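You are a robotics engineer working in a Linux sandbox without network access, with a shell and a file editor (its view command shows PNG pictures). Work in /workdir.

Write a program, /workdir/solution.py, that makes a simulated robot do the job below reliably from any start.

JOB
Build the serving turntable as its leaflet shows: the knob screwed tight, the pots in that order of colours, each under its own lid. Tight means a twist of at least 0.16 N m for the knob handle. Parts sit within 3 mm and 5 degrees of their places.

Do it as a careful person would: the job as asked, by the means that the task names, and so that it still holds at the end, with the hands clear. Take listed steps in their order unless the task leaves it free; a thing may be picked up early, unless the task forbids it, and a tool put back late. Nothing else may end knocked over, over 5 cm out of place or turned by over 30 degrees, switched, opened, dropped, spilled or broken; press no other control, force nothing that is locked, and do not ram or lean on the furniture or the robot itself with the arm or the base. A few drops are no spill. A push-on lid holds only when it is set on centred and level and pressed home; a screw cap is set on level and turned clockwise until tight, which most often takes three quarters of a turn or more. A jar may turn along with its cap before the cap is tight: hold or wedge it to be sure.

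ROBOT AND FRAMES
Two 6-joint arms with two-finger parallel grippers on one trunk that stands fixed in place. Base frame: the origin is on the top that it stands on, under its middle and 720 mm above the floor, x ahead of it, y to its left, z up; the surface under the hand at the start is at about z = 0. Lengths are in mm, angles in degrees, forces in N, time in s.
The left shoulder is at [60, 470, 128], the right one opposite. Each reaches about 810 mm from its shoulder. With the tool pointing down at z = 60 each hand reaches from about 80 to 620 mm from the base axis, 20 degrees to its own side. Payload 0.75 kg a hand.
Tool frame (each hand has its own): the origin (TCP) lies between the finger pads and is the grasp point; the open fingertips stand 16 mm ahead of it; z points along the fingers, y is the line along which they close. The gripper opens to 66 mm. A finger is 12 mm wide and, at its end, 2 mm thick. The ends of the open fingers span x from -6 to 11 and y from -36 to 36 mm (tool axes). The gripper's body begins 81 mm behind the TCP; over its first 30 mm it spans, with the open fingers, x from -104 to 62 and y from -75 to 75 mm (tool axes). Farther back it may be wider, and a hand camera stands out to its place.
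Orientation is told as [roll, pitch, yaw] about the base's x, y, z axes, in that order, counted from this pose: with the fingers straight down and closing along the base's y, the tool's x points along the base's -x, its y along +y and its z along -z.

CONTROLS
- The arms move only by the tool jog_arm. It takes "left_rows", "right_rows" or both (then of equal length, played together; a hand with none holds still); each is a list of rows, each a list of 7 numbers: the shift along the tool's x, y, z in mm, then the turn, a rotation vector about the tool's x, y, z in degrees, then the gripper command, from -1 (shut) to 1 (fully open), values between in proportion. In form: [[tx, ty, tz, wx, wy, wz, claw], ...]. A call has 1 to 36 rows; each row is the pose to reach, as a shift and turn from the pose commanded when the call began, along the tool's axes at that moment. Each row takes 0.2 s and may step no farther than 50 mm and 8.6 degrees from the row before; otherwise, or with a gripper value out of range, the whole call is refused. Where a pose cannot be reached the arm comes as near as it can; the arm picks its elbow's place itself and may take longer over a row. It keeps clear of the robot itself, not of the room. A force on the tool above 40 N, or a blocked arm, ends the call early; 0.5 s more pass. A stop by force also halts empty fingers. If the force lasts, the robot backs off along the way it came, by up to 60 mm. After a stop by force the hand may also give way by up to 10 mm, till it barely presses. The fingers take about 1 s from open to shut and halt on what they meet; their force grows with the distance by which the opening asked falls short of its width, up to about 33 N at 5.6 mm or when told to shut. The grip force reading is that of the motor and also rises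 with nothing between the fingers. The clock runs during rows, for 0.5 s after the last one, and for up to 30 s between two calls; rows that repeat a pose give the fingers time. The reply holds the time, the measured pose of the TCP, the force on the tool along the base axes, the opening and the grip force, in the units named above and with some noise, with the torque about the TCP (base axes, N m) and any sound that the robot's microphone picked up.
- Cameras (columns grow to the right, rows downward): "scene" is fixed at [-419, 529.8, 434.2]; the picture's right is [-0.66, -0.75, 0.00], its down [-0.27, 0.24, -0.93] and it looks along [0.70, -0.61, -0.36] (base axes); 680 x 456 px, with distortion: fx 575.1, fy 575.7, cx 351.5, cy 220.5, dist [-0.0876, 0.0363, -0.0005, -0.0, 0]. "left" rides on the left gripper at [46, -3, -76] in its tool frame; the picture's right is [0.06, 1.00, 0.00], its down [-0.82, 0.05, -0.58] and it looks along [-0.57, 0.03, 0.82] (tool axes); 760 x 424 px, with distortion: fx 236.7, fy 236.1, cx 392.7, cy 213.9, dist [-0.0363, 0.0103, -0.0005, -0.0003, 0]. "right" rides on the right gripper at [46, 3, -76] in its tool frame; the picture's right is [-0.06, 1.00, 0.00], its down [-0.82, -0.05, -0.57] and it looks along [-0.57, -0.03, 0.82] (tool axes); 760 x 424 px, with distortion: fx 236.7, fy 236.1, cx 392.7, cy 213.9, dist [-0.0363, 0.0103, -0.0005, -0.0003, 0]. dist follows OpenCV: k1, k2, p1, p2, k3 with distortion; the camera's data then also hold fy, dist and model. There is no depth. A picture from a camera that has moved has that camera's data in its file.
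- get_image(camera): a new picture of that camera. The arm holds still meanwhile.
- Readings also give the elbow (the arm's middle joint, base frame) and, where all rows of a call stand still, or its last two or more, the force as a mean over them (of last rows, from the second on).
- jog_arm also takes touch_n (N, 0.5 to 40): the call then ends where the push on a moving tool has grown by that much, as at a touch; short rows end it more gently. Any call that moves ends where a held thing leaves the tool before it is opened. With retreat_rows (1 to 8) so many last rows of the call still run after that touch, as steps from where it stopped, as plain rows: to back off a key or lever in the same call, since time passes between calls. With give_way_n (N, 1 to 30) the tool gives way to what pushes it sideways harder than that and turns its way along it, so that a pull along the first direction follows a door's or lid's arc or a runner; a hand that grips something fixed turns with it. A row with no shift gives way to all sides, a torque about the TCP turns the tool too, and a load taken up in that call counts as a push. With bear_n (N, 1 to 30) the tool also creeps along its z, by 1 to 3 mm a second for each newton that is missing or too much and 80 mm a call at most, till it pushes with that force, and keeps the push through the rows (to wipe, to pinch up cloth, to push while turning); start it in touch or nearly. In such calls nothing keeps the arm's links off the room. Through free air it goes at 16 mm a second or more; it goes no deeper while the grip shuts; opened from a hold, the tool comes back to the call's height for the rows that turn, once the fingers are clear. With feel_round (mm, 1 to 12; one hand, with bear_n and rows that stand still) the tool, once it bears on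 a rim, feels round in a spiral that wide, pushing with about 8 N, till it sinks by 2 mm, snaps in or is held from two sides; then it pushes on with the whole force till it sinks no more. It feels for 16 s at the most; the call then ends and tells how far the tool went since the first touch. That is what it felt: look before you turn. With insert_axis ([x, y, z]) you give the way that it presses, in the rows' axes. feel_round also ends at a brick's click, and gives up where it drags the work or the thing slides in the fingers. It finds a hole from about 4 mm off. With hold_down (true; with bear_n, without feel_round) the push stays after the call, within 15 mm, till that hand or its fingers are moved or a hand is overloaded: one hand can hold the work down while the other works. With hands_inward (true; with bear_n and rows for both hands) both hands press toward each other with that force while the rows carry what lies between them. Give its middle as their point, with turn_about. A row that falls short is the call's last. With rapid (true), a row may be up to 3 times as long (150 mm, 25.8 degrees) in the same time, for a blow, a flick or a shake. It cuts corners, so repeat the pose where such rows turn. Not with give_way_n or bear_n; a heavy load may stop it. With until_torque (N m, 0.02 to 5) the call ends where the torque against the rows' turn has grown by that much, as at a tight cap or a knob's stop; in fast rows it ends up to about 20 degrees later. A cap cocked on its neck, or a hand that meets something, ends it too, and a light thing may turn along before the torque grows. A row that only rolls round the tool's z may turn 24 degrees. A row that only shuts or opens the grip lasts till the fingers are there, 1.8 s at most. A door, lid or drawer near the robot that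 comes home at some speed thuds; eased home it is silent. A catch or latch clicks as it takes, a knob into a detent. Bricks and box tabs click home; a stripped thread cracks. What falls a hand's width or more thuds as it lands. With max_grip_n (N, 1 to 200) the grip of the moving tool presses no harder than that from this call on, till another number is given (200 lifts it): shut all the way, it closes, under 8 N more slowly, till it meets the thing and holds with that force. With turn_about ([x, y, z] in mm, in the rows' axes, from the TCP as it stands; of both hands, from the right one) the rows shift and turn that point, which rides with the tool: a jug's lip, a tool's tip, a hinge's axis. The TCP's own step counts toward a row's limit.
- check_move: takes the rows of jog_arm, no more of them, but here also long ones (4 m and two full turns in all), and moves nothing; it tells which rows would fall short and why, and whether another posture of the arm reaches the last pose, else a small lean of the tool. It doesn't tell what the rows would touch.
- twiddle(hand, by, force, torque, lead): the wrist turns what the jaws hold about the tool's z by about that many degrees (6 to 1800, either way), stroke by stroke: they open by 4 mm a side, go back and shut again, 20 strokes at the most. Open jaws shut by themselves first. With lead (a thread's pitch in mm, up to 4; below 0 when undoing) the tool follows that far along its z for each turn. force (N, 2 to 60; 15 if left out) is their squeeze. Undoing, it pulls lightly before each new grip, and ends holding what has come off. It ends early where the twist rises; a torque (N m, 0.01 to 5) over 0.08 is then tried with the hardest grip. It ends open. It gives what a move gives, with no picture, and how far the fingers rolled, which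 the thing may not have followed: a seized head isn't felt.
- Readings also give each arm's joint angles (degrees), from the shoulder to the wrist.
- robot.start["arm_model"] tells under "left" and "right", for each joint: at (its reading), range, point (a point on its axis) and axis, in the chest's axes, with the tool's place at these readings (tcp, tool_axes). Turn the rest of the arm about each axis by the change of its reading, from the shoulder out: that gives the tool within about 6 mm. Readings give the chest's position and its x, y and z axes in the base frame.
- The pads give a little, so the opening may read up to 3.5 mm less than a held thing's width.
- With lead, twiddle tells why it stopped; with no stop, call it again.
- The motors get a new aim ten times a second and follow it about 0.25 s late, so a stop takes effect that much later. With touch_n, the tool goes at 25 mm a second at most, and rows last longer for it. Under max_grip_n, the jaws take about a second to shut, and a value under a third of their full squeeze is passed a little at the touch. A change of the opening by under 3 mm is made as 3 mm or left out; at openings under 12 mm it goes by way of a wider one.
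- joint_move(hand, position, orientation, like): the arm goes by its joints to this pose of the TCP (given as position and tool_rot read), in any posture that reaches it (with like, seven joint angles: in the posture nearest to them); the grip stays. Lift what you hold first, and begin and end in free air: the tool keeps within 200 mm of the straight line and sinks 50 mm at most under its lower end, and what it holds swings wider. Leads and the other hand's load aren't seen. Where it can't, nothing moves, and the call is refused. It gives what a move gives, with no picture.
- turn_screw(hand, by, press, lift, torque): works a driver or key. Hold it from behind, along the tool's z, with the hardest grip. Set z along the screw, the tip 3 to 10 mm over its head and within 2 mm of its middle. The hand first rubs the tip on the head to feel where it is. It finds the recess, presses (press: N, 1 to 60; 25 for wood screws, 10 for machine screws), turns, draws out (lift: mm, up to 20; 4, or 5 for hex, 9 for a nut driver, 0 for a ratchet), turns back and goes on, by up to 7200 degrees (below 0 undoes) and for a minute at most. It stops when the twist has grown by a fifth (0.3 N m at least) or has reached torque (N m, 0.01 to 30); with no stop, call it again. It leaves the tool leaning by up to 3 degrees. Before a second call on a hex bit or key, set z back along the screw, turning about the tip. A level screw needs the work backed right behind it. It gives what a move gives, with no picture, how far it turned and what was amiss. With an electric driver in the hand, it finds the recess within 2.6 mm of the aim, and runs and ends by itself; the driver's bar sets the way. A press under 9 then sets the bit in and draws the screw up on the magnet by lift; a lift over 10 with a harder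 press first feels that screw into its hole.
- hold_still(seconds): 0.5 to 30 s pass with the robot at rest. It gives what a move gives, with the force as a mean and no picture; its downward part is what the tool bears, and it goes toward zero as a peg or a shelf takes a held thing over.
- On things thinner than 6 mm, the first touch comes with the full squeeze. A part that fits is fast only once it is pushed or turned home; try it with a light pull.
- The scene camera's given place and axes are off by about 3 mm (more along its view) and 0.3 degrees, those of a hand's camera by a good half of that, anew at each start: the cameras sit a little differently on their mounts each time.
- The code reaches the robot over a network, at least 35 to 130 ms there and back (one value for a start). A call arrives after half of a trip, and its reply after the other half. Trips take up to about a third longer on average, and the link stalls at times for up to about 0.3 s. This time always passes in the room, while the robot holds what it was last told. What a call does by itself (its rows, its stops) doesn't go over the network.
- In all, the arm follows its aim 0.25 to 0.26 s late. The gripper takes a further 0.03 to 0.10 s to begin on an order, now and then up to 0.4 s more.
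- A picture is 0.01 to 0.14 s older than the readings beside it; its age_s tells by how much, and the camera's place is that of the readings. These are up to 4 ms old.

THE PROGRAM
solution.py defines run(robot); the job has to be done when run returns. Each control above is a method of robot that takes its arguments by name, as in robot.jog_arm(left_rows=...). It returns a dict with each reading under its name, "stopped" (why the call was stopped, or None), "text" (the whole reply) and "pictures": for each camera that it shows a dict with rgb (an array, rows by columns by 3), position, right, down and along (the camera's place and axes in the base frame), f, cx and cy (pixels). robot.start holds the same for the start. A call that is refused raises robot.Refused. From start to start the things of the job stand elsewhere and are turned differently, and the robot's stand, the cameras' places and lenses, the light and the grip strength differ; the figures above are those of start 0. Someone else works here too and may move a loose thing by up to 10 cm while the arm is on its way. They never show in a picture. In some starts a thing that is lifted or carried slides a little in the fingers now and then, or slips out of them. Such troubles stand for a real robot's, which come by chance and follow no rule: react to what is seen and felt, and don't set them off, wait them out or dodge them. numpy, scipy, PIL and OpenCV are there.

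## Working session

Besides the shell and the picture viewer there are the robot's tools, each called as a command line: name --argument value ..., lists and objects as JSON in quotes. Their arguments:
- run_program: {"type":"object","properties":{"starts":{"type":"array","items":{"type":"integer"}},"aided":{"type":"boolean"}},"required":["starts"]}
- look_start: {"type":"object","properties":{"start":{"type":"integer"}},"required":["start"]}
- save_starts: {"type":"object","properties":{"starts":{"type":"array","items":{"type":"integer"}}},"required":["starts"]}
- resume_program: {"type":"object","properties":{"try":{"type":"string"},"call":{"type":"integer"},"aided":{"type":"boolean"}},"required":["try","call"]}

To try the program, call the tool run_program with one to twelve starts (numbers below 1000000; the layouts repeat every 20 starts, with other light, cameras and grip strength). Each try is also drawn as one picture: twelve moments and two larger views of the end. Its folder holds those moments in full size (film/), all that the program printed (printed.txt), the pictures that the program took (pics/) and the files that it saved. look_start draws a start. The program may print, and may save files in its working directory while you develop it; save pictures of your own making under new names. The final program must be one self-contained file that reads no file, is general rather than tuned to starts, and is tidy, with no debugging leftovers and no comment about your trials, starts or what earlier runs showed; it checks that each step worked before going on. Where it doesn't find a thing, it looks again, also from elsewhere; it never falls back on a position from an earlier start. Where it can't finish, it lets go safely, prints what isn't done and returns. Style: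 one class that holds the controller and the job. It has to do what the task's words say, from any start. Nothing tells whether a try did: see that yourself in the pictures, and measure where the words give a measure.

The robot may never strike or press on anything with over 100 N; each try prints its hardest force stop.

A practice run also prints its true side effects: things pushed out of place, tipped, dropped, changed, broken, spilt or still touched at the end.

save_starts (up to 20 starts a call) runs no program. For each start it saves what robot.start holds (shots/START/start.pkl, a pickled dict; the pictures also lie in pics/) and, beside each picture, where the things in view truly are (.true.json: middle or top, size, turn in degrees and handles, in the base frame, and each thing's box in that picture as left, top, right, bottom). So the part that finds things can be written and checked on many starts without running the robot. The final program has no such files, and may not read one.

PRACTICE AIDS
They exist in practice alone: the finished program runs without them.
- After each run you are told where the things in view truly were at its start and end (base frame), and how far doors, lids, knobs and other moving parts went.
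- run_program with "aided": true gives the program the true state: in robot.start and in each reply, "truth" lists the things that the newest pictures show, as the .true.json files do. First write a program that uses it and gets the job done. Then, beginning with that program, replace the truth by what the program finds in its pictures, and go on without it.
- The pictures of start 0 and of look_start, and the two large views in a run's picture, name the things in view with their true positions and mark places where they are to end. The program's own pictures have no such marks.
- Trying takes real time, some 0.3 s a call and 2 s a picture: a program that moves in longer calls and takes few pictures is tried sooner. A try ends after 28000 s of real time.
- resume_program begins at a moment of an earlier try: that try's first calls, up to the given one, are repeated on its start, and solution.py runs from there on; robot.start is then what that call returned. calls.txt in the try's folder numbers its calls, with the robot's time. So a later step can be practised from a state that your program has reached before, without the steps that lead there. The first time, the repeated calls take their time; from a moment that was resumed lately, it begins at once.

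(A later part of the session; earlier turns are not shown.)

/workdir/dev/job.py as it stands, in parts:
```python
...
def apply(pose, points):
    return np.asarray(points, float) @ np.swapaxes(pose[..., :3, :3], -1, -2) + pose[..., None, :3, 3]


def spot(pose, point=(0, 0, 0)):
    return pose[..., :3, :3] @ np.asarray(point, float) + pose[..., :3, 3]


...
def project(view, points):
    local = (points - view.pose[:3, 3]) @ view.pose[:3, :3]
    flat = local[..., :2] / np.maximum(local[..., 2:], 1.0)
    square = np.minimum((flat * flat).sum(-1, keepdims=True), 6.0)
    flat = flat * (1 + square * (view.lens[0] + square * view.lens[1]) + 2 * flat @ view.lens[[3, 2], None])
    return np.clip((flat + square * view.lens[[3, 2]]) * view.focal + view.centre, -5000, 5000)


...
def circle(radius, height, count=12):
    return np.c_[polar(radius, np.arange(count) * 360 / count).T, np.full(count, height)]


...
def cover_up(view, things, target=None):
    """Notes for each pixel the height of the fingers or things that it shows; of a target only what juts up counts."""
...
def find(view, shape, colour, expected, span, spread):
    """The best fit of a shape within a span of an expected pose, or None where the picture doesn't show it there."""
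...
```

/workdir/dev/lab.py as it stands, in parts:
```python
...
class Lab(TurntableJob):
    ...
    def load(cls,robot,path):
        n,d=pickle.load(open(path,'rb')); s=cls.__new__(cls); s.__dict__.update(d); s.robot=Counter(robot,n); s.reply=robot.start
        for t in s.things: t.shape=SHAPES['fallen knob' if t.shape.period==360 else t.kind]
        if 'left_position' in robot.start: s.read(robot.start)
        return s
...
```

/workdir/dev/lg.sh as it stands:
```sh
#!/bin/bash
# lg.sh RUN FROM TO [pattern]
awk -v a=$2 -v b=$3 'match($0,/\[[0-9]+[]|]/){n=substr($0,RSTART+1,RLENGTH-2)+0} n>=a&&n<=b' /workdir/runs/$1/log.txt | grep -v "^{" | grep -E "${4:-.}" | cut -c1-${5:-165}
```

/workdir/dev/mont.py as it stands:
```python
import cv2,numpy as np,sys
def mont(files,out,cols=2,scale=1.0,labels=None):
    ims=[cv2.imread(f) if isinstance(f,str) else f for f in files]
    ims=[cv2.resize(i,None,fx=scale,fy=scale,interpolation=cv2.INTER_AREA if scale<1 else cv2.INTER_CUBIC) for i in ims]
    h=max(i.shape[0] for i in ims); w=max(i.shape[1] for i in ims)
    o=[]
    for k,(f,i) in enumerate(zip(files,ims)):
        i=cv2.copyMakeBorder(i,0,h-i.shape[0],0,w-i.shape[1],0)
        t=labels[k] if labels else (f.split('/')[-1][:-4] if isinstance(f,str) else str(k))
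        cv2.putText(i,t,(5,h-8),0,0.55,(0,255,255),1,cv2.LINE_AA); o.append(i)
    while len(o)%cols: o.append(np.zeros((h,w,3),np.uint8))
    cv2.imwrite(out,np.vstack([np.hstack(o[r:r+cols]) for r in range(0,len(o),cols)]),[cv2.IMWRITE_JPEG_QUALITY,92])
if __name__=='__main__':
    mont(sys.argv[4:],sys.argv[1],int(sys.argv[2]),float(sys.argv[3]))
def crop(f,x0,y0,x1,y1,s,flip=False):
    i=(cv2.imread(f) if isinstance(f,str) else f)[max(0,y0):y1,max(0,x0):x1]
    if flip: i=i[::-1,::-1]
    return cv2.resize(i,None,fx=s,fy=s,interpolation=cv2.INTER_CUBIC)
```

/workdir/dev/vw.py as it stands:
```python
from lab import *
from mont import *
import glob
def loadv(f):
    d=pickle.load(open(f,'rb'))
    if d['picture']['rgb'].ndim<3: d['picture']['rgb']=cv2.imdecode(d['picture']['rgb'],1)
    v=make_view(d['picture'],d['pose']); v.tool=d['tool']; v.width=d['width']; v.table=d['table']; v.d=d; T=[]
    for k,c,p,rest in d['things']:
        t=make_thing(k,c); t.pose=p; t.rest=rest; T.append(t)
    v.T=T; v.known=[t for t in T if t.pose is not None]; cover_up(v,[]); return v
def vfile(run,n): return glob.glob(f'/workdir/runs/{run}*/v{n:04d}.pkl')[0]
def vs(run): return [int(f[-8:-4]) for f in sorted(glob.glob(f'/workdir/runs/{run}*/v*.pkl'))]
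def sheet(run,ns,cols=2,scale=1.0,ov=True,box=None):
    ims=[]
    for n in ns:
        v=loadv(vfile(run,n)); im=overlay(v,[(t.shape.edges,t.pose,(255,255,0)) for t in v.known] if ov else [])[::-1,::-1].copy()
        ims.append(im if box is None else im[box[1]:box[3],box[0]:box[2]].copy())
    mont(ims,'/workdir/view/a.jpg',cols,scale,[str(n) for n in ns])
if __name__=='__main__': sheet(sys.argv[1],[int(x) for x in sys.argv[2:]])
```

run_program --starts '[15,16,17,18,27,31]'

```text
start 15: the program ran to its end; ended at 792 s after 548 calls; force stops 0; side effects: none; picture: runs/029_start15/film.png
truly, at the start (base frame, mm): turntable base middle [322.0, 6.0, 50.0], turned -95.0 degrees; steel ball middle [22.0, 326.0, 21.0], turned -62.0 degrees; steel ball middle [46.0, 280.0, 21.0], turned -62.0 degrees; steel ball middle [71.0, 235.0, 21.0], turned -62.0 degrees; steel ball middle [96.0, 189.0, 21.0], turned -62.0 degrees; steel ball middle [120.0, 143.0, 21.0], turned -62.0 degrees; steel ball middle [145.0, 97.0, 21.0], turned -62.0 degrees; platter middle [338.0, 277.0, 22.0], turned -78.0 degrees; relish pot middle [397.0, -153.0, 21.0], turned -87.0 degrees; pot lid middle [198.0, -389.0, 16.0], turned -92.0 degrees; relish pot middle [488.0, -187.0, 21.0], turned -94.0 degrees; pot lid middle [133.0, -150.0, 16.0], turned -95.0 degrees; relish pot middle [295.0, -182.0, 21.0], turned -94.0 degrees; pot lid middle [297.0, -378.0, 16.0], turned -126.0 degrees; relish pot middle [499.0, -291.0, 21.0], turned -64.0 degrees; pot lid middle [168.0, -246.0, 16.0], turned -89.0 degrees
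truly, at the end (base frame, mm): turntable base middle [310.0, -5.0, 50.0], turned -92.0 degrees; platter middle [311.0, -6.0, 64.0], turned -60.0 degrees; relish pot middle [295.0, 70.0, 73.0], turned 68.0 degrees; pot lid middle [294.0, 70.0, 102.0], turned 158.0 degrees; relish pot middle [235.0, 3.0, 73.0], turned -136.0 degrees; pot lid middle [234.0, 4.0, 102.0], turned 99.0 degrees; relish pot middle [279.0, -75.0, 73.0], turned -39.0 degrees; pot lid middle [279.0, -76.0, 102.0], turned -87.0 degrees; relish pot middle [367.0, -56.0, 73.0], turned 7.0 degrees; pot lid middle [367.0, -56.0, 102.0], turned -98.0 degrees; relish pot middle [377.0, 33.0, 73.0], turned 80.0 degrees; pot lid middle [376.0, 33.0, 102.0], turned 155.0 degrees; knob handle middle [310.0, -5.0, 114.0], turned -70.0 degrees; rosette middle [280.0, 530.0, 8.0], turned -90.0 degrees; rosette middle [220.0, 530.0, 8.0], turned -90.0 degrees; rosette middle [340.0, 530.0, 8.0], turned -90.0 degrees
The turntable is built.

start 16: the program ran to its end; ended at 904 s after 625 calls; force stops 0; side effects: none; picture: runs/029_start16/film.png
truly, at the start (base frame, mm): turntable base middle [361.0, 9.0, 50.0], turned -94.0 degrees; steel ball middle [141.0, 321.0, 21.0], turned -105.0 degrees; steel ball middle [127.0, 270.0, 21.0], turned -105.0 degrees; steel ball middle [113.0, 220.0, 21.0], turned -105.0 degrees; steel ball middle [99.0, 170.0, 21.0], turned -105.0 degrees; steel ball middle [86.0, 120.0, 21.0], turned -105.0 degrees; steel ball middle [72.0, 70.0, 21.0], turned -105.0 degrees; platter middle [324.0, 273.0, 22.0], turned -74.0 degrees; relish pot middle [395.0, -163.0, 21.0], turned -81.0 degrees; pot lid middle [130.0, -269.0, 16.0], turned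 -95.0 degrees; relish pot middle [507.0, -166.0, 21.0], turned -94.0 degrees; pot lid middle [193.0, -73.0, 16.0], turned -80.0 degrees; relish pot middle [297.0, -148.0, 21.0], turned -84.0 degrees; pot lid middle [213.0, -367.0, 16.0], turned -100.0 degrees; relish pot middle [514.0, -300.0, 21.0], turned -63.0 degrees; pot lid middle [170.0, -168.0, 16.0], turned -111.0 degrees
truly, at the end (base frame, mm): turntable base middle [333.0, -18.0, 50.0], turned 174.0 degrees; platter middle [333.0, -17.0, 64.0], turned 155.0 degrees; relish pot middle [401.0, 20.0, 73.0], turned 79.0 degrees; pot lid middle [402.0, 20.0, 102.0], turned 126.0 degrees; relish pot middle [320.0, 59.0, 73.0], turned 106.0 degrees; pot lid middle [321.0, 58.0, 102.0], turned -166.0 degrees; relish pot middle [258.0, -7.0, 73.0], turned -95.0 degrees; pot lid middle [257.0, -6.0, 102.0], turned 140.0 degrees; relish pot middle [300.0, -87.0, 73.0], turned -45.0 degrees; pot lid middle [300.0, -88.0, 102.0], turned -124.0 degrees; relish pot middle [390.0, -71.0, 73.0], turned -110.0 degrees; pot lid middle [389.0, -71.0, 102.0], turned -86.0 degrees; knob handle middle [333.0, -18.0, 114.0], turned -150.0 degrees; rosette middle [280.0, 530.0, 8.0], turned -90.0 degrees; rosette middle [340.0, 530.0, 8.0], turned -90.0 degrees; ceiling beam middle [320.0, 591.0, 15.0], turned 0.0 degrees
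The turntable is built.

start 17: the program ran to its end; ended at 897 s after 596 calls; force stops 0; side effects: none; picture: runs/029_start17/film.png
truly, at the start (base frame, mm): turntable base middle [285.0, -87.0, 50.0], turned -92.0 degrees; steel ball middle [166.0, 318.0, 21.0], turned -81.0 degrees; steel ball middle [175.0, 267.0, 21.0], turned -81.0 degrees; steel ball middle [183.0, 215.0, 21.0], turned -81.0 degrees; steel ball middle [191.0, 164.0, 21.0], turned -81.0 degrees; steel ball middle [200.0, 113.0, 21.0], turned -81.0 degrees; steel ball middle [208.0, 62.0, 21.0], turned -81.0 degrees; platter middle [366.0, 191.0, 22.0], turned -89.0 degrees; relish pot middle [400.0, -254.0, 21.0], turned -58.0 degrees; pot lid middle [214.0, -485.0, 16.0], turned -82.0 degrees; relish pot middle [487.0, -285.0, 21.0], turned -92.0 degrees; pot lid middle [170.0, -265.0, 16.0], turned -109.0 degrees; relish pot middle [313.0, -264.0, 21.0], turned -95.0 degrees; pot lid middle [342.0, -495.0, 16.0], turned -93.0 degrees; relish pot middle [568.0, -350.0, 21.0], turned -90.0 degrees; pot lid middle [217.0, -358.0, 16.0], turned -107.0 degrees
truly, at the end (base frame, mm): turntable base middle [281.0, -89.0, 50.0], turned -90.0 degrees; platter middle [281.0, -90.0, 64.0], turned -112.0 degrees; relish pot middle [330.0, -31.0, 73.0], turned -5.0 degrees; pot lid middle [331.0, -31.0, 102.0], turned -20.0 degrees; relish pot middle [241.0, -24.0, 73.0], turned -18.0 degrees; pot lid middle [241.0, -24.0, 102.0], turned -68.0 degrees; relish pot middle [206.0, -108.0, 73.0], turned -106.0 degrees; pot lid middle [207.0, -108.0, 102.0], turned -14.0 degrees; relish pot middle [276.0, -165.0, 73.0], turned -50.0 degrees; pot lid middle [275.0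, -166.0, 102.0], turned -88.0 degrees; relish pot middle [353.0, -117.0, 73.0], turned -76.0 degrees; pot lid middle [353.0, -117.0, 102.0], turned -75.0 degrees; knob handle middle [281.0, -89.0, 114.0], turned -22.0 degrees; rosette middle [280.0, 430.0, 8.0], turned -90.0 degrees; rosette middle [220.0, 430.0, 8.0], turned -90.0 degrees; rosette middle [340.0, 430.0, 8.0], turned -90.0 degrees
[208] Setback: the knob does not go in
[246] Setback: the knob does not go in
[273] Setback: the knob does not go in
  [545] jog_arm STOP stopped in row 11 (right hand): the held thing left the tool; the commanded pose is now the measured one
  [545] SOUND ['heard: thud']
[546] Setback: the blue lid has slipped out
The turntable is built.

start 18: the program ran to its end; ended at 794 s after 520 calls; force stops 0; side effects: none; picture: runs/029_start18/film.png
truly, at the start (base frame, mm): turntable base middle [340.0, -5.0, 50.0], turned -86.0 degrees; steel ball middle [195.0, 325.0, 21.0], turned -89.0 degrees; steel ball middle [196.0, 274.0, 21.0], turned -89.0 degrees; steel ball middle [197.0, 222.0, 21.0], turned -89.0 degrees; steel ball middle [198.0, 170.0, 21.0], turned -89.0 degrees; steel ball middle [199.0, 118.0, 21.0], turned -89.0 degrees; steel ball middle [199.0, 66.0, 21.0], turned -89.0 degrees; platter middle [360.0, 259.0, 22.0], turned -86.0 degrees; relish pot middle [405.0, -162.0, 21.0], turned -72.0 degrees; pot lid middle [125.0, -256.0, 16.0], turned -99.0 degrees; relish pot middle [526.0, -174.0, 21.0], turned -80.0 degrees; pot lid middle [117.0, -96.0, 16.0], turned -52.0 degrees; relish pot middle [302.0, -159.0, 21.0], turned -97.0 degrees; pot lid middle [323.0, -394.0, 16.0], turned -104.0 degrees; relish pot middle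 [484.0, -274.0, 21.0], turned -97.0 degrees; relish pot middle [391.0, -272.0, 21.0], turned -70.0 degrees
truly, at the end (base frame, mm): turntable base middle [334.0, -9.0, 50.0], turned -140.0 degrees; platter middle [334.0, -7.0, 64.0], turned 150.0 degrees; relish pot middle [387.0, -64.0, 73.0], turned 28.0 degrees; pot lid middle [388.0, -64.0, 102.0], turned 37.0 degrees; relish pot middle [404.0, 23.0, 73.0], turned 83.0 degrees; pot lid middle [404.0, 24.0, 102.0], turned 66.0 degrees; relish pot middle [325.0, 68.0, 73.0], turned 117.0 degrees; pot lid middle [325.0, 69.0, 102.0], turned 73.0 degrees; relish pot middle [260.0, 7.0, 73.0], turned -99.0 degrees; pot lid middle [260.0, 7.0, 102.0], turned -94.0 degrees; relish pot middle [296.0, -74.0, 73.0], turned -121.0 degrees; pot lid middle [296.0, -74.0, 102.0], turned -69.0 degrees; knob handle middle [334.0, -9.0, 114.0], turned -137.0 degrees; ball block middle [198.0, 196.0, 8.0], turned -89.0 degrees; ceiling leaflet middle [589.0, 590.0, 133.0], turned -90.0 degrees
[298] Setback: the green pot is not where it was
The turntable is built.

start 27: the program ran to its end; ended at 332 s after 238 calls; force stops 0; side effects: none; picture: runs/029_start27/film.png
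truly, at the start (base frame, mm): turntable base middle [345.0, 4.0, 50.0], turned -80.0 degrees; steel ball middle [92.0, 324.0, 21.0], turned -75.0 degrees; steel ball middle [105.0, 274.0, 21.0], turned -75.0 degrees; steel ball middle [119.0, 224.0, 21.0], turned -75.0 degrees; steel ball middle [133.0, 174.0, 21.0], turned -75.0 degrees; steel ball middle [147.0, 124.0, 21.0], turned -75.0 degrees; steel ball middle [161.0, 74.0, 21.0], turned -75.0 degrees; platter middle [334.0, 270.0, 22.0], turned -95.0 degrees; relish pot middle [401.0, -177.0, 21.0], turned -84.0 degrees; pot lid middle [142.0, -361.0, 16.0], turned -94.0 degrees; relish pot middle [526.0, -144.0, 21.0], turned -88.0 degrees; pot lid middle [123.0, -46.0, 16.0], turned -114.0 degrees; relish pot middle [303.0, -159.0, 21.0], turned -96.0 degrees; pot lid middle [236.0, -365.0, 16.0], turned -57.0 degrees; relish pot middle [516.0, -251.0, 21.0], turned -124.0 degrees; pot lid middle [142.0, -169.0, 16.0], turned -128.0 degrees
truly, at the end (base frame, mm): turntable base middle [287.0, 20.0, 50.0], turned -79.0 degrees; platter middle [286.0, 18.0, 64.0], turned -129.0 degrees; relish pot middle [401.0, -177.0, 21.0], turned -84.0 degrees; pot lid middle [142.0, -361.0, 16.0], turned -94.0 degrees; relish pot middle [526.0, -144.0, 21.0], turned -88.0 degrees; pot lid middle [123.0, -46.0, 16.0], turned -114.0 degrees; relish pot middle [303.0, -159.0, 21.0], turned -96.0 degrees; pot lid middle [236.0, -365.0, 16.0], turned -57.0 degrees; relish pot middle [516.0, -251.0, 21.0], turned -124.0 degrees; pot lid middle [142.0, -169.0, 16.0], turned -128.0 degrees; relish pot middle [396.0, -265.0, 21.0], turned -96.0 degrees; pot lid middle [257.0, -259.0, 16.0], turned -85.0 degrees;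 knob handle middle [403.0, -352.0, 27.0], turned -108.0 degrees; rosette middle [280.0, 530.0, 8.0], turned -90.0 degrees; rosette middle [220.0, 530.0, 8.0], turned -90.0 degrees; ceiling beam middle [320.0, 591.0, 15.0], turned 0.0 degrees
[228] Setback: the right hand finds no clear way
[229] Setback: the right hand finds no clear way
[230] Setback: the right hand finds no clear way
[231] Setback: the right hand finds no clear way
[232] Setback: the right hand finds no clear way
[233] Setback: the right hand finds no clear way
[234] Setback: the right hand finds no clear way
[235] Setback: the right hand finds no clear way
Not done, as there were too many setbacks. Not placed: red pot, green pot, yellow pot, blue pot, white pot, red lid, green lid, yellow lid, blue lid, white lid, knob. The knob is not tight.

start 31: the program ran to its end; ended at 863 s after 578 calls; force stops 0; side effects: none; picture: runs/029_start31/film.png
truly, at the start (base frame, mm): turntable base middle [369.0, -4.0, 50.0], turned -90.0 degrees; steel ball middle [159.0, 305.0, 21.0], turned -81.0 degrees; steel ball middle [167.0, 254.0, 21.0], turned -81.0 degrees; steel ball middle [175.0, 202.0, 21.0], turned -81.0 degrees; steel ball middle [183.0, 151.0, 21.0], turned -81.0 degrees; steel ball middle [191.0, 100.0, 21.0], turned -81.0 degrees; steel ball middle [199.0, 48.0, 21.0], turned -81.0 degrees; platter middle [352.0, 270.0, 22.0], turned -89.0 degrees; relish pot middle [399.0, -178.0, 21.0], turned -74.0 degrees; pot lid middle [146.0, -352.0, 16.0], turned -54.0 degrees; relish pot middle [540.0, -176.0, 21.0], turned -91.0 degrees; pot lid middle [152.0, -122.0, 16.0], turned -125.0 degrees; relish pot middle [298.0, -179.0, 21.0], turned -76.0 degrees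; pot lid middle [239.0, -373.0, 16.0], turned -59.0 degrees; relish pot middle [510.0, -278.0, 21.0], turned -105.0 degrees; pot lid middle [186.0, -255.0, 16.0], turned -85.0 degrees
truly, at the end (base frame, mm): turntable base middle [348.0, -32.0, 50.0], turned -119.0 degrees; platter middle [348.0, -33.0, 64.0], turned -130.0 degrees; relish pot middle [414.0, 9.0, 73.0], turned 94.0 degrees; pot lid middle [413.0, 9.0, 102.0], turned -167.0 degrees; relish pot middle [331.0, 42.0, 73.0], turned 159.0 degrees; pot lid middle [331.0, 43.0, 102.0], turned 90.0 degrees; relish pot middle [272.0, -25.0, 73.0], turned -106.0 degrees; pot lid middle [273.0, -25.0, 102.0], turned -170.0 degrees; relish pot middle [319.0, -103.0, 73.0], turned -63.0 degrees; pot lid middle [319.0, -104.0, 102.0], turned -89.0 degrees; relish pot middle [407.0, -81.0, 73.0], turned -29.0 degrees; pot lid middle [407.0, -81.0, 102.0], turned -84.0 degrees; knob handle middle [348.0, -32.0, 114.0], turned -114.0 degrees; rosette middle [280.0, 530.0, 8.0], turned -90.0 degrees; rosette middle [340.0, 530.0, 8.0], turned -90.0 degrees; rosette middle [400.0, 530.0, 8.0], turned -90.0 degrees
The turntable is built.
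```

```bash
cd /workdir/dev; python dg.py 029 | cut -c1-330; ./lg.sh 029_start27 160 240 "." 170 | grep -v "see ball\|see .* \(pot\|lid\)\|^{" | cut -c1-170 | head -60
```

```text
029_start15 | 77:search 35
   ins ['209:platter s1'] refused 0 []
   twist 0.05 0.02 0.05 0.05 0.05 0.08 0.03 0.24* 0.26 0.29 0.49
   grip []
029_start16 | 120:search 78
   ins [] refused 0 []
   twist 0.06 0.06 0.02 0.05 0.09 -0.03 0.01 -0.01* 0.35 0.47 0.27
   grip []
029_start17 | 68:search 26 ; 208:!the knob does not go in ; 221:search 3 ; 246:!the knob does not go in ; 256:search 3 ; 273:!the knob does not go in ; 283:search 3 ; 545:STOP the held thing left the tool ; [545] SOUND ['heard: thud'] ; 546:!the blue lid has slipped out ; 554:search 6
   ins ['181:platter s1', '205:knob s2 FAIL', '243:knob s2 FAIL', '270:knob s2 FAIL', '302:knob s2'] refused 0 []
   twist 0.04 0.03 0.04 0.01 0.08 0.03 0.04 0.06* 0.3 0.45 0.21
   grip ['494:red lid[-0.8, -0.3, -7.6, -0.2, -0.1]']
029_start18 | 73:search 31 ; 298:!the green pot is not where it was ; 311:search 12
   ins [] refused 0 []
   twist 0.03 0.06 0.05 0.05 0.03 0.04 0.04 -0.03* 0.22 0.31 0.29
   grip []
029_start27 | 102:search 42 ; 228:!the right hand finds no clear way ; 229:!the right hand finds no clear way ; 230:!the right hand finds no clear way ; 231:!the right hand finds no clear way ; 232:!the right hand finds no clear way ; 233:!the right hand finds no clear way ; 234:!the right hand finds no clear way ; 235:!the righ
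   ins [] refused 0 []
   twist 
   grip []
029_start31 | 76:search 34
   ins ['216:platter s1', '256:knob s2'] refused 0 []
   twist 0.07 0.03 0.1 0.06 0.06 0.08 0.05 -0.04* 0.28 0.31 0.28
   grip []
[161|222s] look left [109.5 273.7  70.6]
[163|226s] shut on ball lean 0 j6 1 in tool [ 4.  -0.  12.3]
[164|227s]   width 18.2
[168|232s] look left [228.1  60.6  92.8]
[168|232s]   see base [297.   39.5  -0.2] seen 0.52 sup 0.86 like 0.48 tilt 0.1 d=[-0.1  0.1 -0.2]
[174|241s] insert ball at [227.7  60.7  50.1] err [0.3 1.1 5.8] rot [0.3 0.1 0.4] w 18.2 F [0.6, -1.9, 2.0] T [0.12, 0.04, 0.0]
[174|241s]   inserted True
[177|244s] look left [227.9  61.9  76.6]
[177|244s]   see base [297.5  39.3   0.1] seen 0.48 sup 0.80 like 0.53 tilt 0.1 d=[ 0.5 -0.2  0.1]
=== STEP 177 placed 5 real 187
[180|248s] look left [ 94.9 325.2  69.7]
[182|251s] shut on ball lean 0 j6 -1 in tool [ 4.6  0.1 11.6]
[183|252s]   width 18.2
[187|258s] look left [284.2 108.4  95.3]
[187|258s]   see base [297.3  39.1  -0.3] seen 0.30 sup 0.78 like 0.53 tilt 0.4 d=[-0.2 -0.2 -0.3]
[188|260s] insert ball at [285.4 109.5  50.1] err [0.8 0.7 6.5] rot [-0.1  0.1  0. ] w 18.2 F [1.6, -1.2, 3.0] T [0.1, 0.11, -0.01]
[188|260s]   inserted True
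[191|263s] look left [285.1 109.7  76.9]
[191|263s]   see base [297.1  39.   -0.1] seen 0.26 sup 0.72 like 0.53 tilt 0.4 d=[-0.2 -0.1 -0.1]
=== STEP 191 placed 6 real 201
[194|266s] look left [295.5  38.4 158.5]
[194|266s]   see base [297.1  39.2  -0.1] seen 0.48 sup 0.94 like 0.60 tilt 0.0 d=[ 0.   0.2 -0.1]
[195|266s] look left [295.6  38.5 158.6]
[195|266s]   see base [297.1  39.2  -0. ] seen 0.48 sup 0.95 like 0.61 tilt 0.0 d=[-0. -0. -0.]
[198|270s] look left [338.4 271.2  71. ]
[198|270s]   see platter [336.3 273.9  -0.3] seen 1.33 sup 0.75 like 0.52 tilt 0.2 d=[ 0.8 -0.5 -0.3]
[199|273s] shut on platter lean 0 j6 1 in tool [ 4.5 -0.8 -0.5]
[200|274s]   width 37.7
[204|280s] look left [298.3  35.6 155.9]
[204|280s]   grip platter [ 0.2  0.2  1.1  0.1 -0.4 -0.5] sup 0.73 w 37.7
[209|287s] insert platter at [299.2  35.2 133.6] err [ 0.2 -0.1 62.2] rot [0.1 0.4 0. ] w 37.7 F [-5.3, 9.0, -4.7] T [-0.13, -0.06, 0.01]
[210|289s]     down at [299.   35.5 122.5] err [-0.1  0.3 51.1] rot [0.1 0.2 0. ] w 37.7 F [6.1, -10.5, -1.8] T [0.14, 0.08, -0.04]
[211|290s]     down at [298.9  34.9 110.4] err [-0.2 -0.4 39.1] rot [ 0.1 -0.2  0.1] w 37.7 F [1.0, -1.7, -0.6] T [0.12, 0.05, 0.02]
[212|294s]     down at [299.3  35.2  71.6] err [ 0.2 -0.1  0.2] rot [-0.2 -0.1 -0. ] w 37.7 F [0.1, -1.1, 5.5] T [0.24, 0.16, -0.01]
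[212|294s]   inserted True
[215|297s] look left [297.9  34.3 112.8]
[215|297s]   see platter [297.1  39.2  41.4] seen 1.19 sup 0.73 like 0.56 tilt 0.3 d=[-0.3 -0.  -0.6]
=== STEP 215 placed 7 real 228
[220|305s] look right [298.5  42.8 113.1]
[220|305s]   see platter [296.9  39.3  41.6] seen 1.12 sup 0.76 like 0.28 tilt 0.1 d=[-0.2  0.1 -0.4]
[222|309s] shut on platter lean 9 j6 7 in tool [ 3.8 -0.5 -0.4]
[223|311s]   width 37.2
[228|318s] look right [290.3  23.7 113.9]
[228|318s]   see platter [289.3  21.8  41.6] seen 1.19 sup 0.74 like 0.31 tilt 0.1 d=[ 0.6  1.8 -0.4]
=== STEP 228 placed 7 real 246
[228|318s] SETBACK the right hand finds no clear way
=== STEP 229 placed 7 real 247
[229|321s] SETBACK the right hand finds no clear way
=== STEP 230 placed 7 real 247
[230|322s] SETBACK the right hand finds no clear way
=== STEP 231 placed 7 real 248
[231|323s] SETBACK the right hand finds no clear way
=== STEP 232 placed 7 real 248
[232|324s] SETBACK the right hand finds no clear way
=== STEP 233 placed 7 real 249
[233|325s] SETBACK the right hand finds no clear way
=== STEP 234 placed 7 real 250
[234|326s] SETBACK the right hand finds no clear way
=== STEP 235 placed 7 real 250
[235|327s] SETBACK the right hand finds no clear way
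```

```bash
cd /workdir/dev; ./lg.sh 029_start17 180 320 "knob|feel|down at|spiral|thread|see platter" 170 | head -70
```

```text
[182|244s]     down at [287.9 -88.  121.5] err [ 0.   1.  47.1] rot [-0.1  0.5  0.1] w 36.5 F [4.5, -12.8, -0.6] T [0.1, 0.03, 0.02]
[183|246s]     down at [287.8 -87.9 117.9] err [-0.1  1.2 43.6] rot [-0.1 -0.3  0.1] w 36.5 F [3.7, -8.3, -2.0] T [0.1, 0.04, 0.02]
[184|253s]     spiral at [289.  -88.5 109.3] err [ 1.1  0.5 35. ] rot [0.1 0.5 0. ] w 36.5 F [4.2, -13.2, -1.8] T [0.13, 0.03, 0.02]
[185|256s]     down at [288.5 -89.3  74.2] err [ 0.7 -0.3 -0.2] rot [-0.1  0.1 -0.2] w 36.5 F [0.8, -3.3, 10.7] T [0.32, 0.02, 0.07]
[188|260s]   see platter [287.6 -84.8  41.8] seen 1.06 sup 0.77 like 0.46 tilt 0.1 d=[ 0.2  0.8 -0.2]
[193|267s]   see knob [ 410.2 -457.1   -0. ] seen 1.00 sup 0.75 like 0.67 tilt 0.2 d=[-0.7 -0.9 -0. ]
[196|271s] shut on knob lean 0 j6 -1 in tool [3.  0.1 0. ]
[201|279s]   see platter [287.2 -85.   41.8] seen 0.93 sup 0.82 like 0.66 tilt 0.3 d=[-0.3 -0.2 -0.2]
[203|282s] feel at [283.4 -76.5 148.8] err [-5.4  5.9  2.8] rot [ 0. -1. -0.] w 30.4 F [1.8, 4.4, 17.6] T [-0.29, 0.07, -0.04]
[205|285s] insert knob at [289.5 -82.2 152.5] err [0.7 0.2 7.2] rot [-0.   0.5 -0.1] w 30.4 F [-3.1, -7.2, -3.2] T [0.14, 0.02, 0.0]
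[206|287s]     down at [288.9 -82.4 148.7] err [ 0.1 -0.   3.4] rot [-0.1 -0.9 -0.1] w 30.4 F [4.3, 5.7, 4.7] T [-0.12, 0.12, 0.03]
[207|294s]     spiral at [290.1 -80.9 148.7] err [1.3 1.5 3.4] rot [ 0.  -1.  -0.1] w 30.4 F [-5.8, -7.4, 4.6] T [0.04, 0.06, -0.02]
[208|301s]     spiral at [290.2 -80.7 148.5] err [1.4 1.7 3.2] rot [-0.2 -0.5 -0.2] w 30.4 F [-5.5, -6.4, 4.5] T [0.12, 0.09, -0.01]
[208|301s] SETBACK the knob does not go in
[221|318s]   see platter none
[221|318s]   see knob [ 405.4 -457.7   -0.1] seen 1.00 sup 0.94 like 0.66 tilt 0.2 d=[-4.7 -0.7 -0.1]
[224|320s]   see knob [ 404.6 -457.7   -0.1] seen 1.00 sup 0.77 like 0.67 tilt 0.2 d=[-0.8  0.  -0.1]
[229|327s] shut on knob lean 0 j6 29 in tool [ 4.   0.2 -0.1]
[234|334s]   see platter [287.2 -85.2  41.5] seen 0.96 sup 0.81 like 0.64 tilt 0.2 d=[-0.1 -0.2 -0.5]
[236|338s] feel at [282.9 -75.4 149. ] err [-6.2  6.2  3.1] rot [-0.  -0.8 -0.2] w 30.4 F [3.4, 6.3, 17.6] T [-0.19, 0.04, 0.0]
[243|346s] insert knob at [289.8 -81.4 154.3] err [0.8 0.2 8.8] rot [0.  0.1 0.1] w 30.4 F [2.6, 5.9, -1.8] T [0.11, -0.05, 0.03]
[244|347s]     down at [290.7 -81.3 149.1] err [1.6 0.3 3.6] rot [ 0.  -0.8  0. ] w 30.4 F [4.2, 3.5, 17.8] T [-0.22, 0.14, -0.02]
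[245|355s]     spiral at [289.7 -81.3 149.1] err [0.6 0.4 3.7] rot [-0.2 -0.6 -0.2] w 30.4 F [-5.8, -6.2, 5.3] T [-0.02, 0.08, -0.01]
[246|362s]     spiral at [291.1 -80.3 148.4] err [2.  1.4 2.9] rot [-0.2 -0.5  0.1] w 30.4 F [-5.6, -7.8, 4.3] T [0.09, 0.03, 0.04]
[246|362s] SETBACK the knob does not go in
[256|376s]   see platter none
[256|376s]   see knob [ 400.1 -459.    -0.1] seen 1.00 sup 0.94 like 0.68 tilt 0.2 d=[-4.5 -1.3 -0.1]
[259|378s]   see knob [ 399.5 -458.8   -0.1] seen 1.00 sup 0.73 like 0.66 tilt 0.2 d=[-0.6  0.2 -0.1]
[260|381s] shut on knob lean 0 j6 -30 in tool [ 3.2 -0.3  0.4]
[265|388s]   see platter [286.9 -85.2  41.7] seen 0.95 sup 0.82 like 0.65 tilt 0.3 d=[-0.2 -0.  -0.3]
[267|392s] feel at [288.7 -81.8 152.6] err [0.2 0.6 6.2] rot [ 0.6 -1.   0.8] w 29.9 F [6.2, -0.8, 21.3] T [-0.28, 0.18, -0.01]
[270|396s] insert knob at [289.  -82.5 157.5] err [ 0.6 -0.1  8.5] rot [-0.1 -0.5  0.1] w 29.9 F [0.4, 0.1, 1.0] T [-0.15, 0.04, -0.04]
[271|397s]     down at [290.9 -79.5 156.5] err [2.4 2.9 7.5] rot [-0.1 -1.6 -0. ] w 29.9 F [3.7, 3.2, 14.7] T [-0.15, 0.18, -0.02]
[272|405s]     spiral at [290.4 -80.2 156.1] err [1.9 2.2 7.1] rot [-0.1 -1.3 -0.1] w 29.9 F [-4.0, -5.5, 6.5] T [0.13, 0.15, -0.02]
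[273|412s]     spiral at [291.  -79.6 155.2] err [2.6 2.7 6.1] rot [-0.7 -1.3 -0. ] w 29.9 F [-2.1, -4.5, 6.9] T [0.06, 0.11, 0.01]
[273|412s] SETBACK the knob does not go in
[283|426s]   see platter none
[283|426s]   see knob [ 394.4 -458.3   -0.1] seen 1.00 sup 0.94 like 0.66 tilt 0.2 d=[-5.1  0.5 -0.1]
[286|428s]   see knob [ 393.5 -458.4   -0.1] seen 1.00 sup 0.77 like 0.64 tilt 0.1 d=[-1.  -0.2 -0.1]
[288|432s] shut on knob lean 0 j6 -1 in tool [ 4.4 -0.9  1.1]
[293|439s]   see platter [282.8 -87.8  41.5] seen 0.96 sup 0.83 like 0.62 tilt 0.2 d=[-4.1 -2.6 -0.5]
[295|443s] feel at [280.6 -79.  149.8] err [-4.4  5.   2.7] rot [-0.  -0.7  0.1] w 30.4 F [2.4, 5.0, 18.5] T [-0.26, 0.11, -0.02]
[302|451s] insert knob at [284.4 -84.6 154.7] err [-0.6 -0.7  8.4] rot [0.  0.2 0.1] w 30.4 F [-2.2, -5.7, -1.9] T [0.1, 0.0, 0.01]
[303|452s]     down at [285.7 -82.2 150. ] err [0.8 1.8 3.7] rot [-0.1 -0.7 -0.3] w 30.4 F [1.4, 4.1, 17.1] T [-0.24, 0.12, -0.02]
[304|460s]     spiral at [285.9 -82.9 149.9] err [1.  1.1 3.6] rot [-0.1 -0.8 -0.3] w 30.4 F [-6.3, -7.4, 4.3] T [0.04, 0.04, 0.02]
[305|467s]     spiral at [285.  -84.5 145. ] err [ 0.1 -0.6 -1.3] rot [-0.2  0.3 -0.3] w 30.4 F [-8.6, -11.3, 0.1] T [0.09, -0.1, 0.0]
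[309|471s]   see platter [282.5 -87.6  41.4] seen 1.20 sup 0.84 like 0.69 tilt 0.3 d=[-0.3  0.2 -0.6]
[309|471s]   thread 5.1
[312|472s]   see platter [282.3 -87.6  41.6] seen 1.18 sup 0.84 like 0.70 tilt 0.2 d=[-0.1 -0.  -0.4]
[315|477s]   see platter [282.4 -87.6  41.7] seen 0.97 sup 0.80 like 0.60 tilt 0.2 d=[ 0.   0.1 -0.3]
[315|477s]   thread 6.9
[317|479s] shut on knob lean 1 j6 -159 in tool [-0.4  0.4  0.3]
```

```bash
cd /workdir/dev; cat > t4.py <<'E'
from vw import *
def zoom(v,P,r=45,k=4,marks=()):
    u=project(v,np.array([P]))[0].round().astype(int); x0,y0=u-r
    im=cv2.resize(cv2.copyMakeBorder(v.picture['rgb'][...,::-1],100,100,100,100,0)[y0+100:y0+100+2*r,x0+100:x0+100+2*r],None,fx=k,fy=k,interpolation=cv2.INTER_CUBIC)
    for pts in marks:
        for x in ((project(v,pts)-(x0,y0)+.5)*k-.5).round().astype(int): cv2.circle(im,tuple(map(int,x)),1,(255,255,0),-1)
    return im[::-1,::-1].copy()
if __name__=='__main__':
    ims=[];L=[]
    for run,ns in (('029_start17',(188,201,234,293)),('029_start27',(215,220,228)),('027_start14',(214,219,231,246)),('029_start31',(222,))):
        A=vs(run)
        for n in ns:
            n=min(A,key=lambda a:abs(a-n)); v=loadv(vfile(run,n)); pl=v.T[2]
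            cover_up(v,[t for t in v.known if t.kind=='knob']); r=find(v,pl.shape,'brown',pl.pose,12,(50,50,1.5,.3,.3,20)); P=r.pose if r else pl.pose
            ims.append(zoom(v,spot(P,(0,0,50)),marks=[apply(P,circle(18.9,44,16)),apply(P,circle(4.5,57,8))])); L.append(f'{run[-2:]} {n}')
    mont(ims,'/workdir/view/a.jpg',4,1.0,L)
E
python t4.py
```

```text
(no output)
```

View /workdir/view/a.jpg

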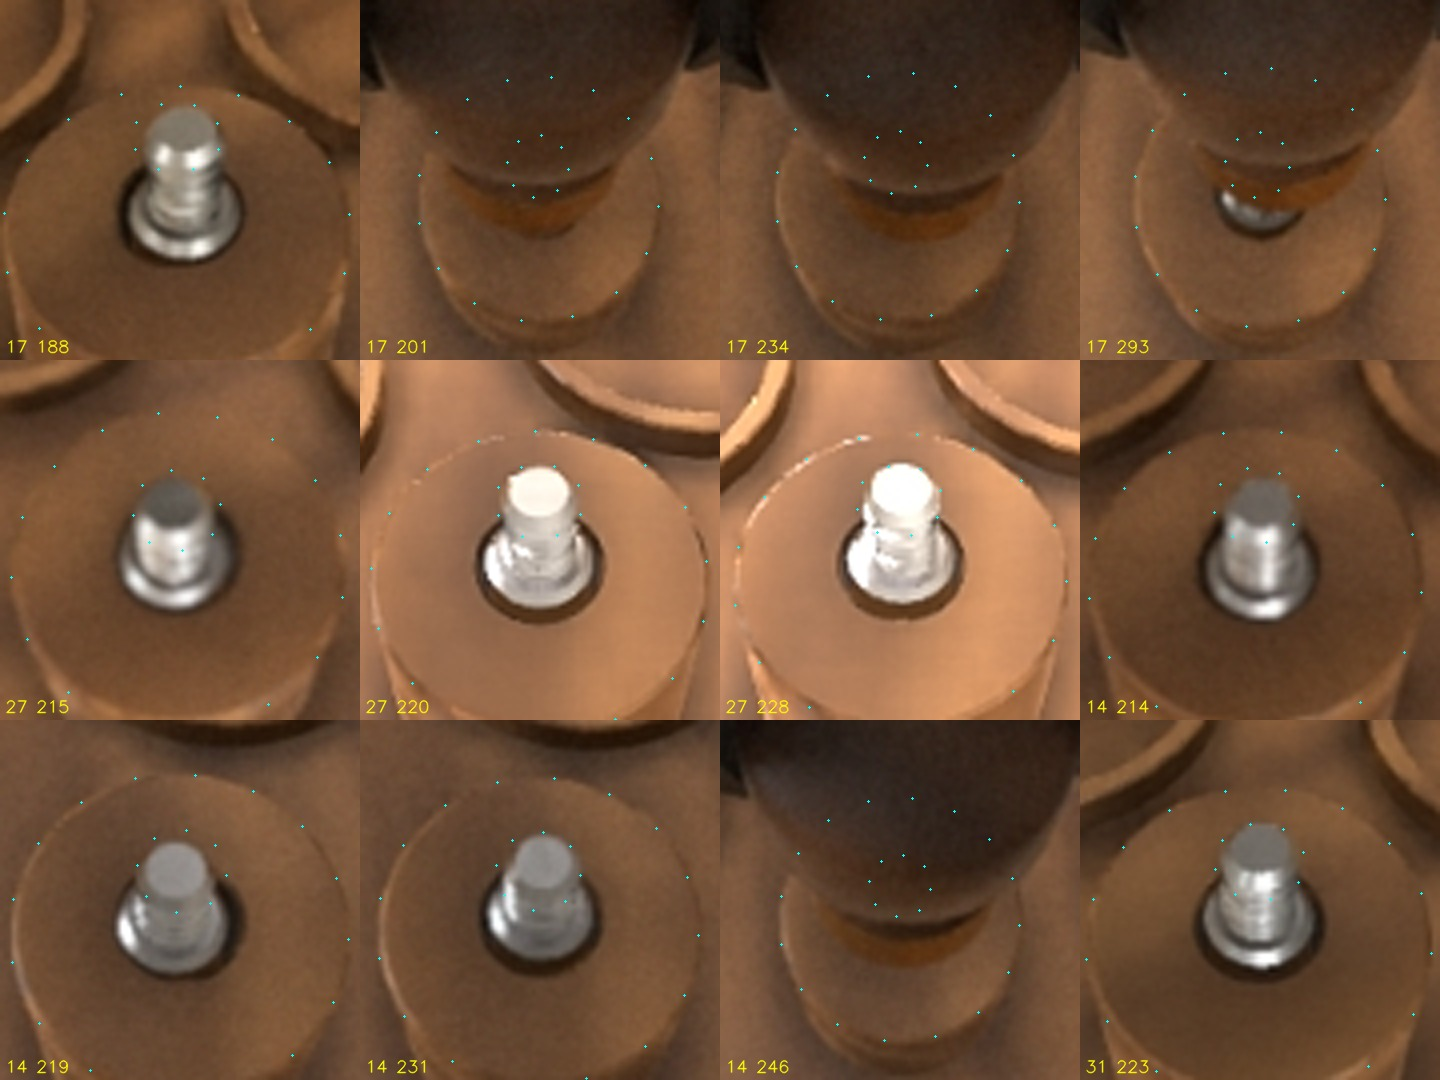

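```bash
cd /workdir/dev; grep -h "feel at" ../runs/029*/log.txt | cut -c1-110; grep -n -i -B3 -A10 "feel_round" exp3.py | head -50; cat > t5.py <<'E'
from t4 import *
import re
ims=[];L=[]
for d in sorted(glob.glob('/workdir/runs/02[6-9]*')):
    run=d[14:]
    for n in vs(run+'/'[:0]) if False else [int(f[-8:-4]) for f in sorted(glob.glob(d+'/v*.pkl'))]:
        f=f'{d}/v{n:04d}.pkl'; D=pickle.load(open(f,'rb'))
        if D['held']!='knob': continue
        v=loadv(f); K=v.tool@D['grip']
        ims.append(zoom(v,spot(K,(0,0,10)),r=36,k=4,marks=[apply(K,circle(12.2,0,16)),apply(K,circle(12.4,13.5,16))])); L.append(f'{run[1:3]}-{run[9:]} {n}')
mont(ims,'/workdir/view/a.jpg',6,1.0,L)
E
python t5.py
```

```text
[239|317s] feel at [312.4   9.3 148.3] err [-6.9  3.   1.8] rot [-0.1 -0.6  0.1] w 30.2 F [2.5, 3.6, 0.8] T [0
[287|394s] feel at [348.6 -15.4 148.4] err [-6.2  3.3  3.2] rot [ 0.1 -0.5 -0.1] w 30.2 F [6.2, 9.8, 8.2] T [-
[203|282s] feel at [283.4 -76.5 148.8] err [-5.4  5.9  2.8] rot [ 0. -1. -0.] w 30.4 F [1.8, 4.4, 17.6] T [-0.
[236|338s] feel at [282.9 -75.4 149. ] err [-6.2  6.2  3.1] rot [-0.  -0.8 -0.2] w 30.4 F [3.4, 6.3, 17.6] T [
[267|392s] feel at [288.7 -81.8 152.6] err [0.2 0.6 6.2] rot [ 0.6 -1.   0.8] w 29.9 F [6.2, -0.8, 21.3] T [-0
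[295|443s] feel at [280.6 -79.  149.8] err [-4.4  5.   2.7] rot [-0.  -0.7  0.1] w 30.4 F [2.4, 5.0, 18.5] T [
[212|297s] feel at [331.8  -1.7 148.6] err [-6.5  3.6  2.5] rot [ 0.  -0.5  0.1] w 30.7 F [5.6, 10.4, 6.6] T [
[253|343s] feel at [359.9 -19.8 148.6] err [-5.3  4.5  3. ] rot [ 0.  -0.4 -0.2] w 30.5 F [5.9, 9.4, 6.7] T [-
1-from lab import *
2-def feel(j,a,r,force):
3-    ax=(actual(a,a.joints)[:3,:3].T@(0,0,-1)).tolist(); t0=j.reply['clock']
4:    j.read(j.robot.jog_arm(**{a.name+'_rows':[[0,0,0,0,0,0,2*a.opening/66-1]]*3},bear_n=force,feel_round=r,insert_axis=ax))
5-    print('   feel %.1fs'%(j.reply['clock']-t0),j.reply['stopped'],[l[:200] for l in j.reply['text'].split('\n') if 'fel' in l.lower() or 'touch' in l.lower()][:2])
6-def spiral(j,a,top,R=2.4,turns=3):
7-    n=int(turns*11); P=[shift(*polar(R*np.sqrt((i+1)/n),360*turns*np.sqrt((i+1)/n)),0)@top for i in range(n)]
8-    j.drive(a,P,learn=0)
9-def run(robot):
10-    j=Lab.load(robot,'/workdir/runs/011_start1/ck_over.pkl'); L,R=j.arms
11-    T=actual(L,L.joints); goal=shift(-1,0.5,-(j.platter.pose[2,3]-42))@T; h=lambda: actual(L,L.joints)[2,3]-goal[2,3]
12-    for k in range(12):
13-        off=polar(1.5,72*k+30*(k//5))*(k>0); g=shift(*off)@goal
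14-        j.move(L,shift(z=52)@goal,6); j.move(L,shift(z=48)@g,3); j.settle(L,shift(z=48)@g)
```

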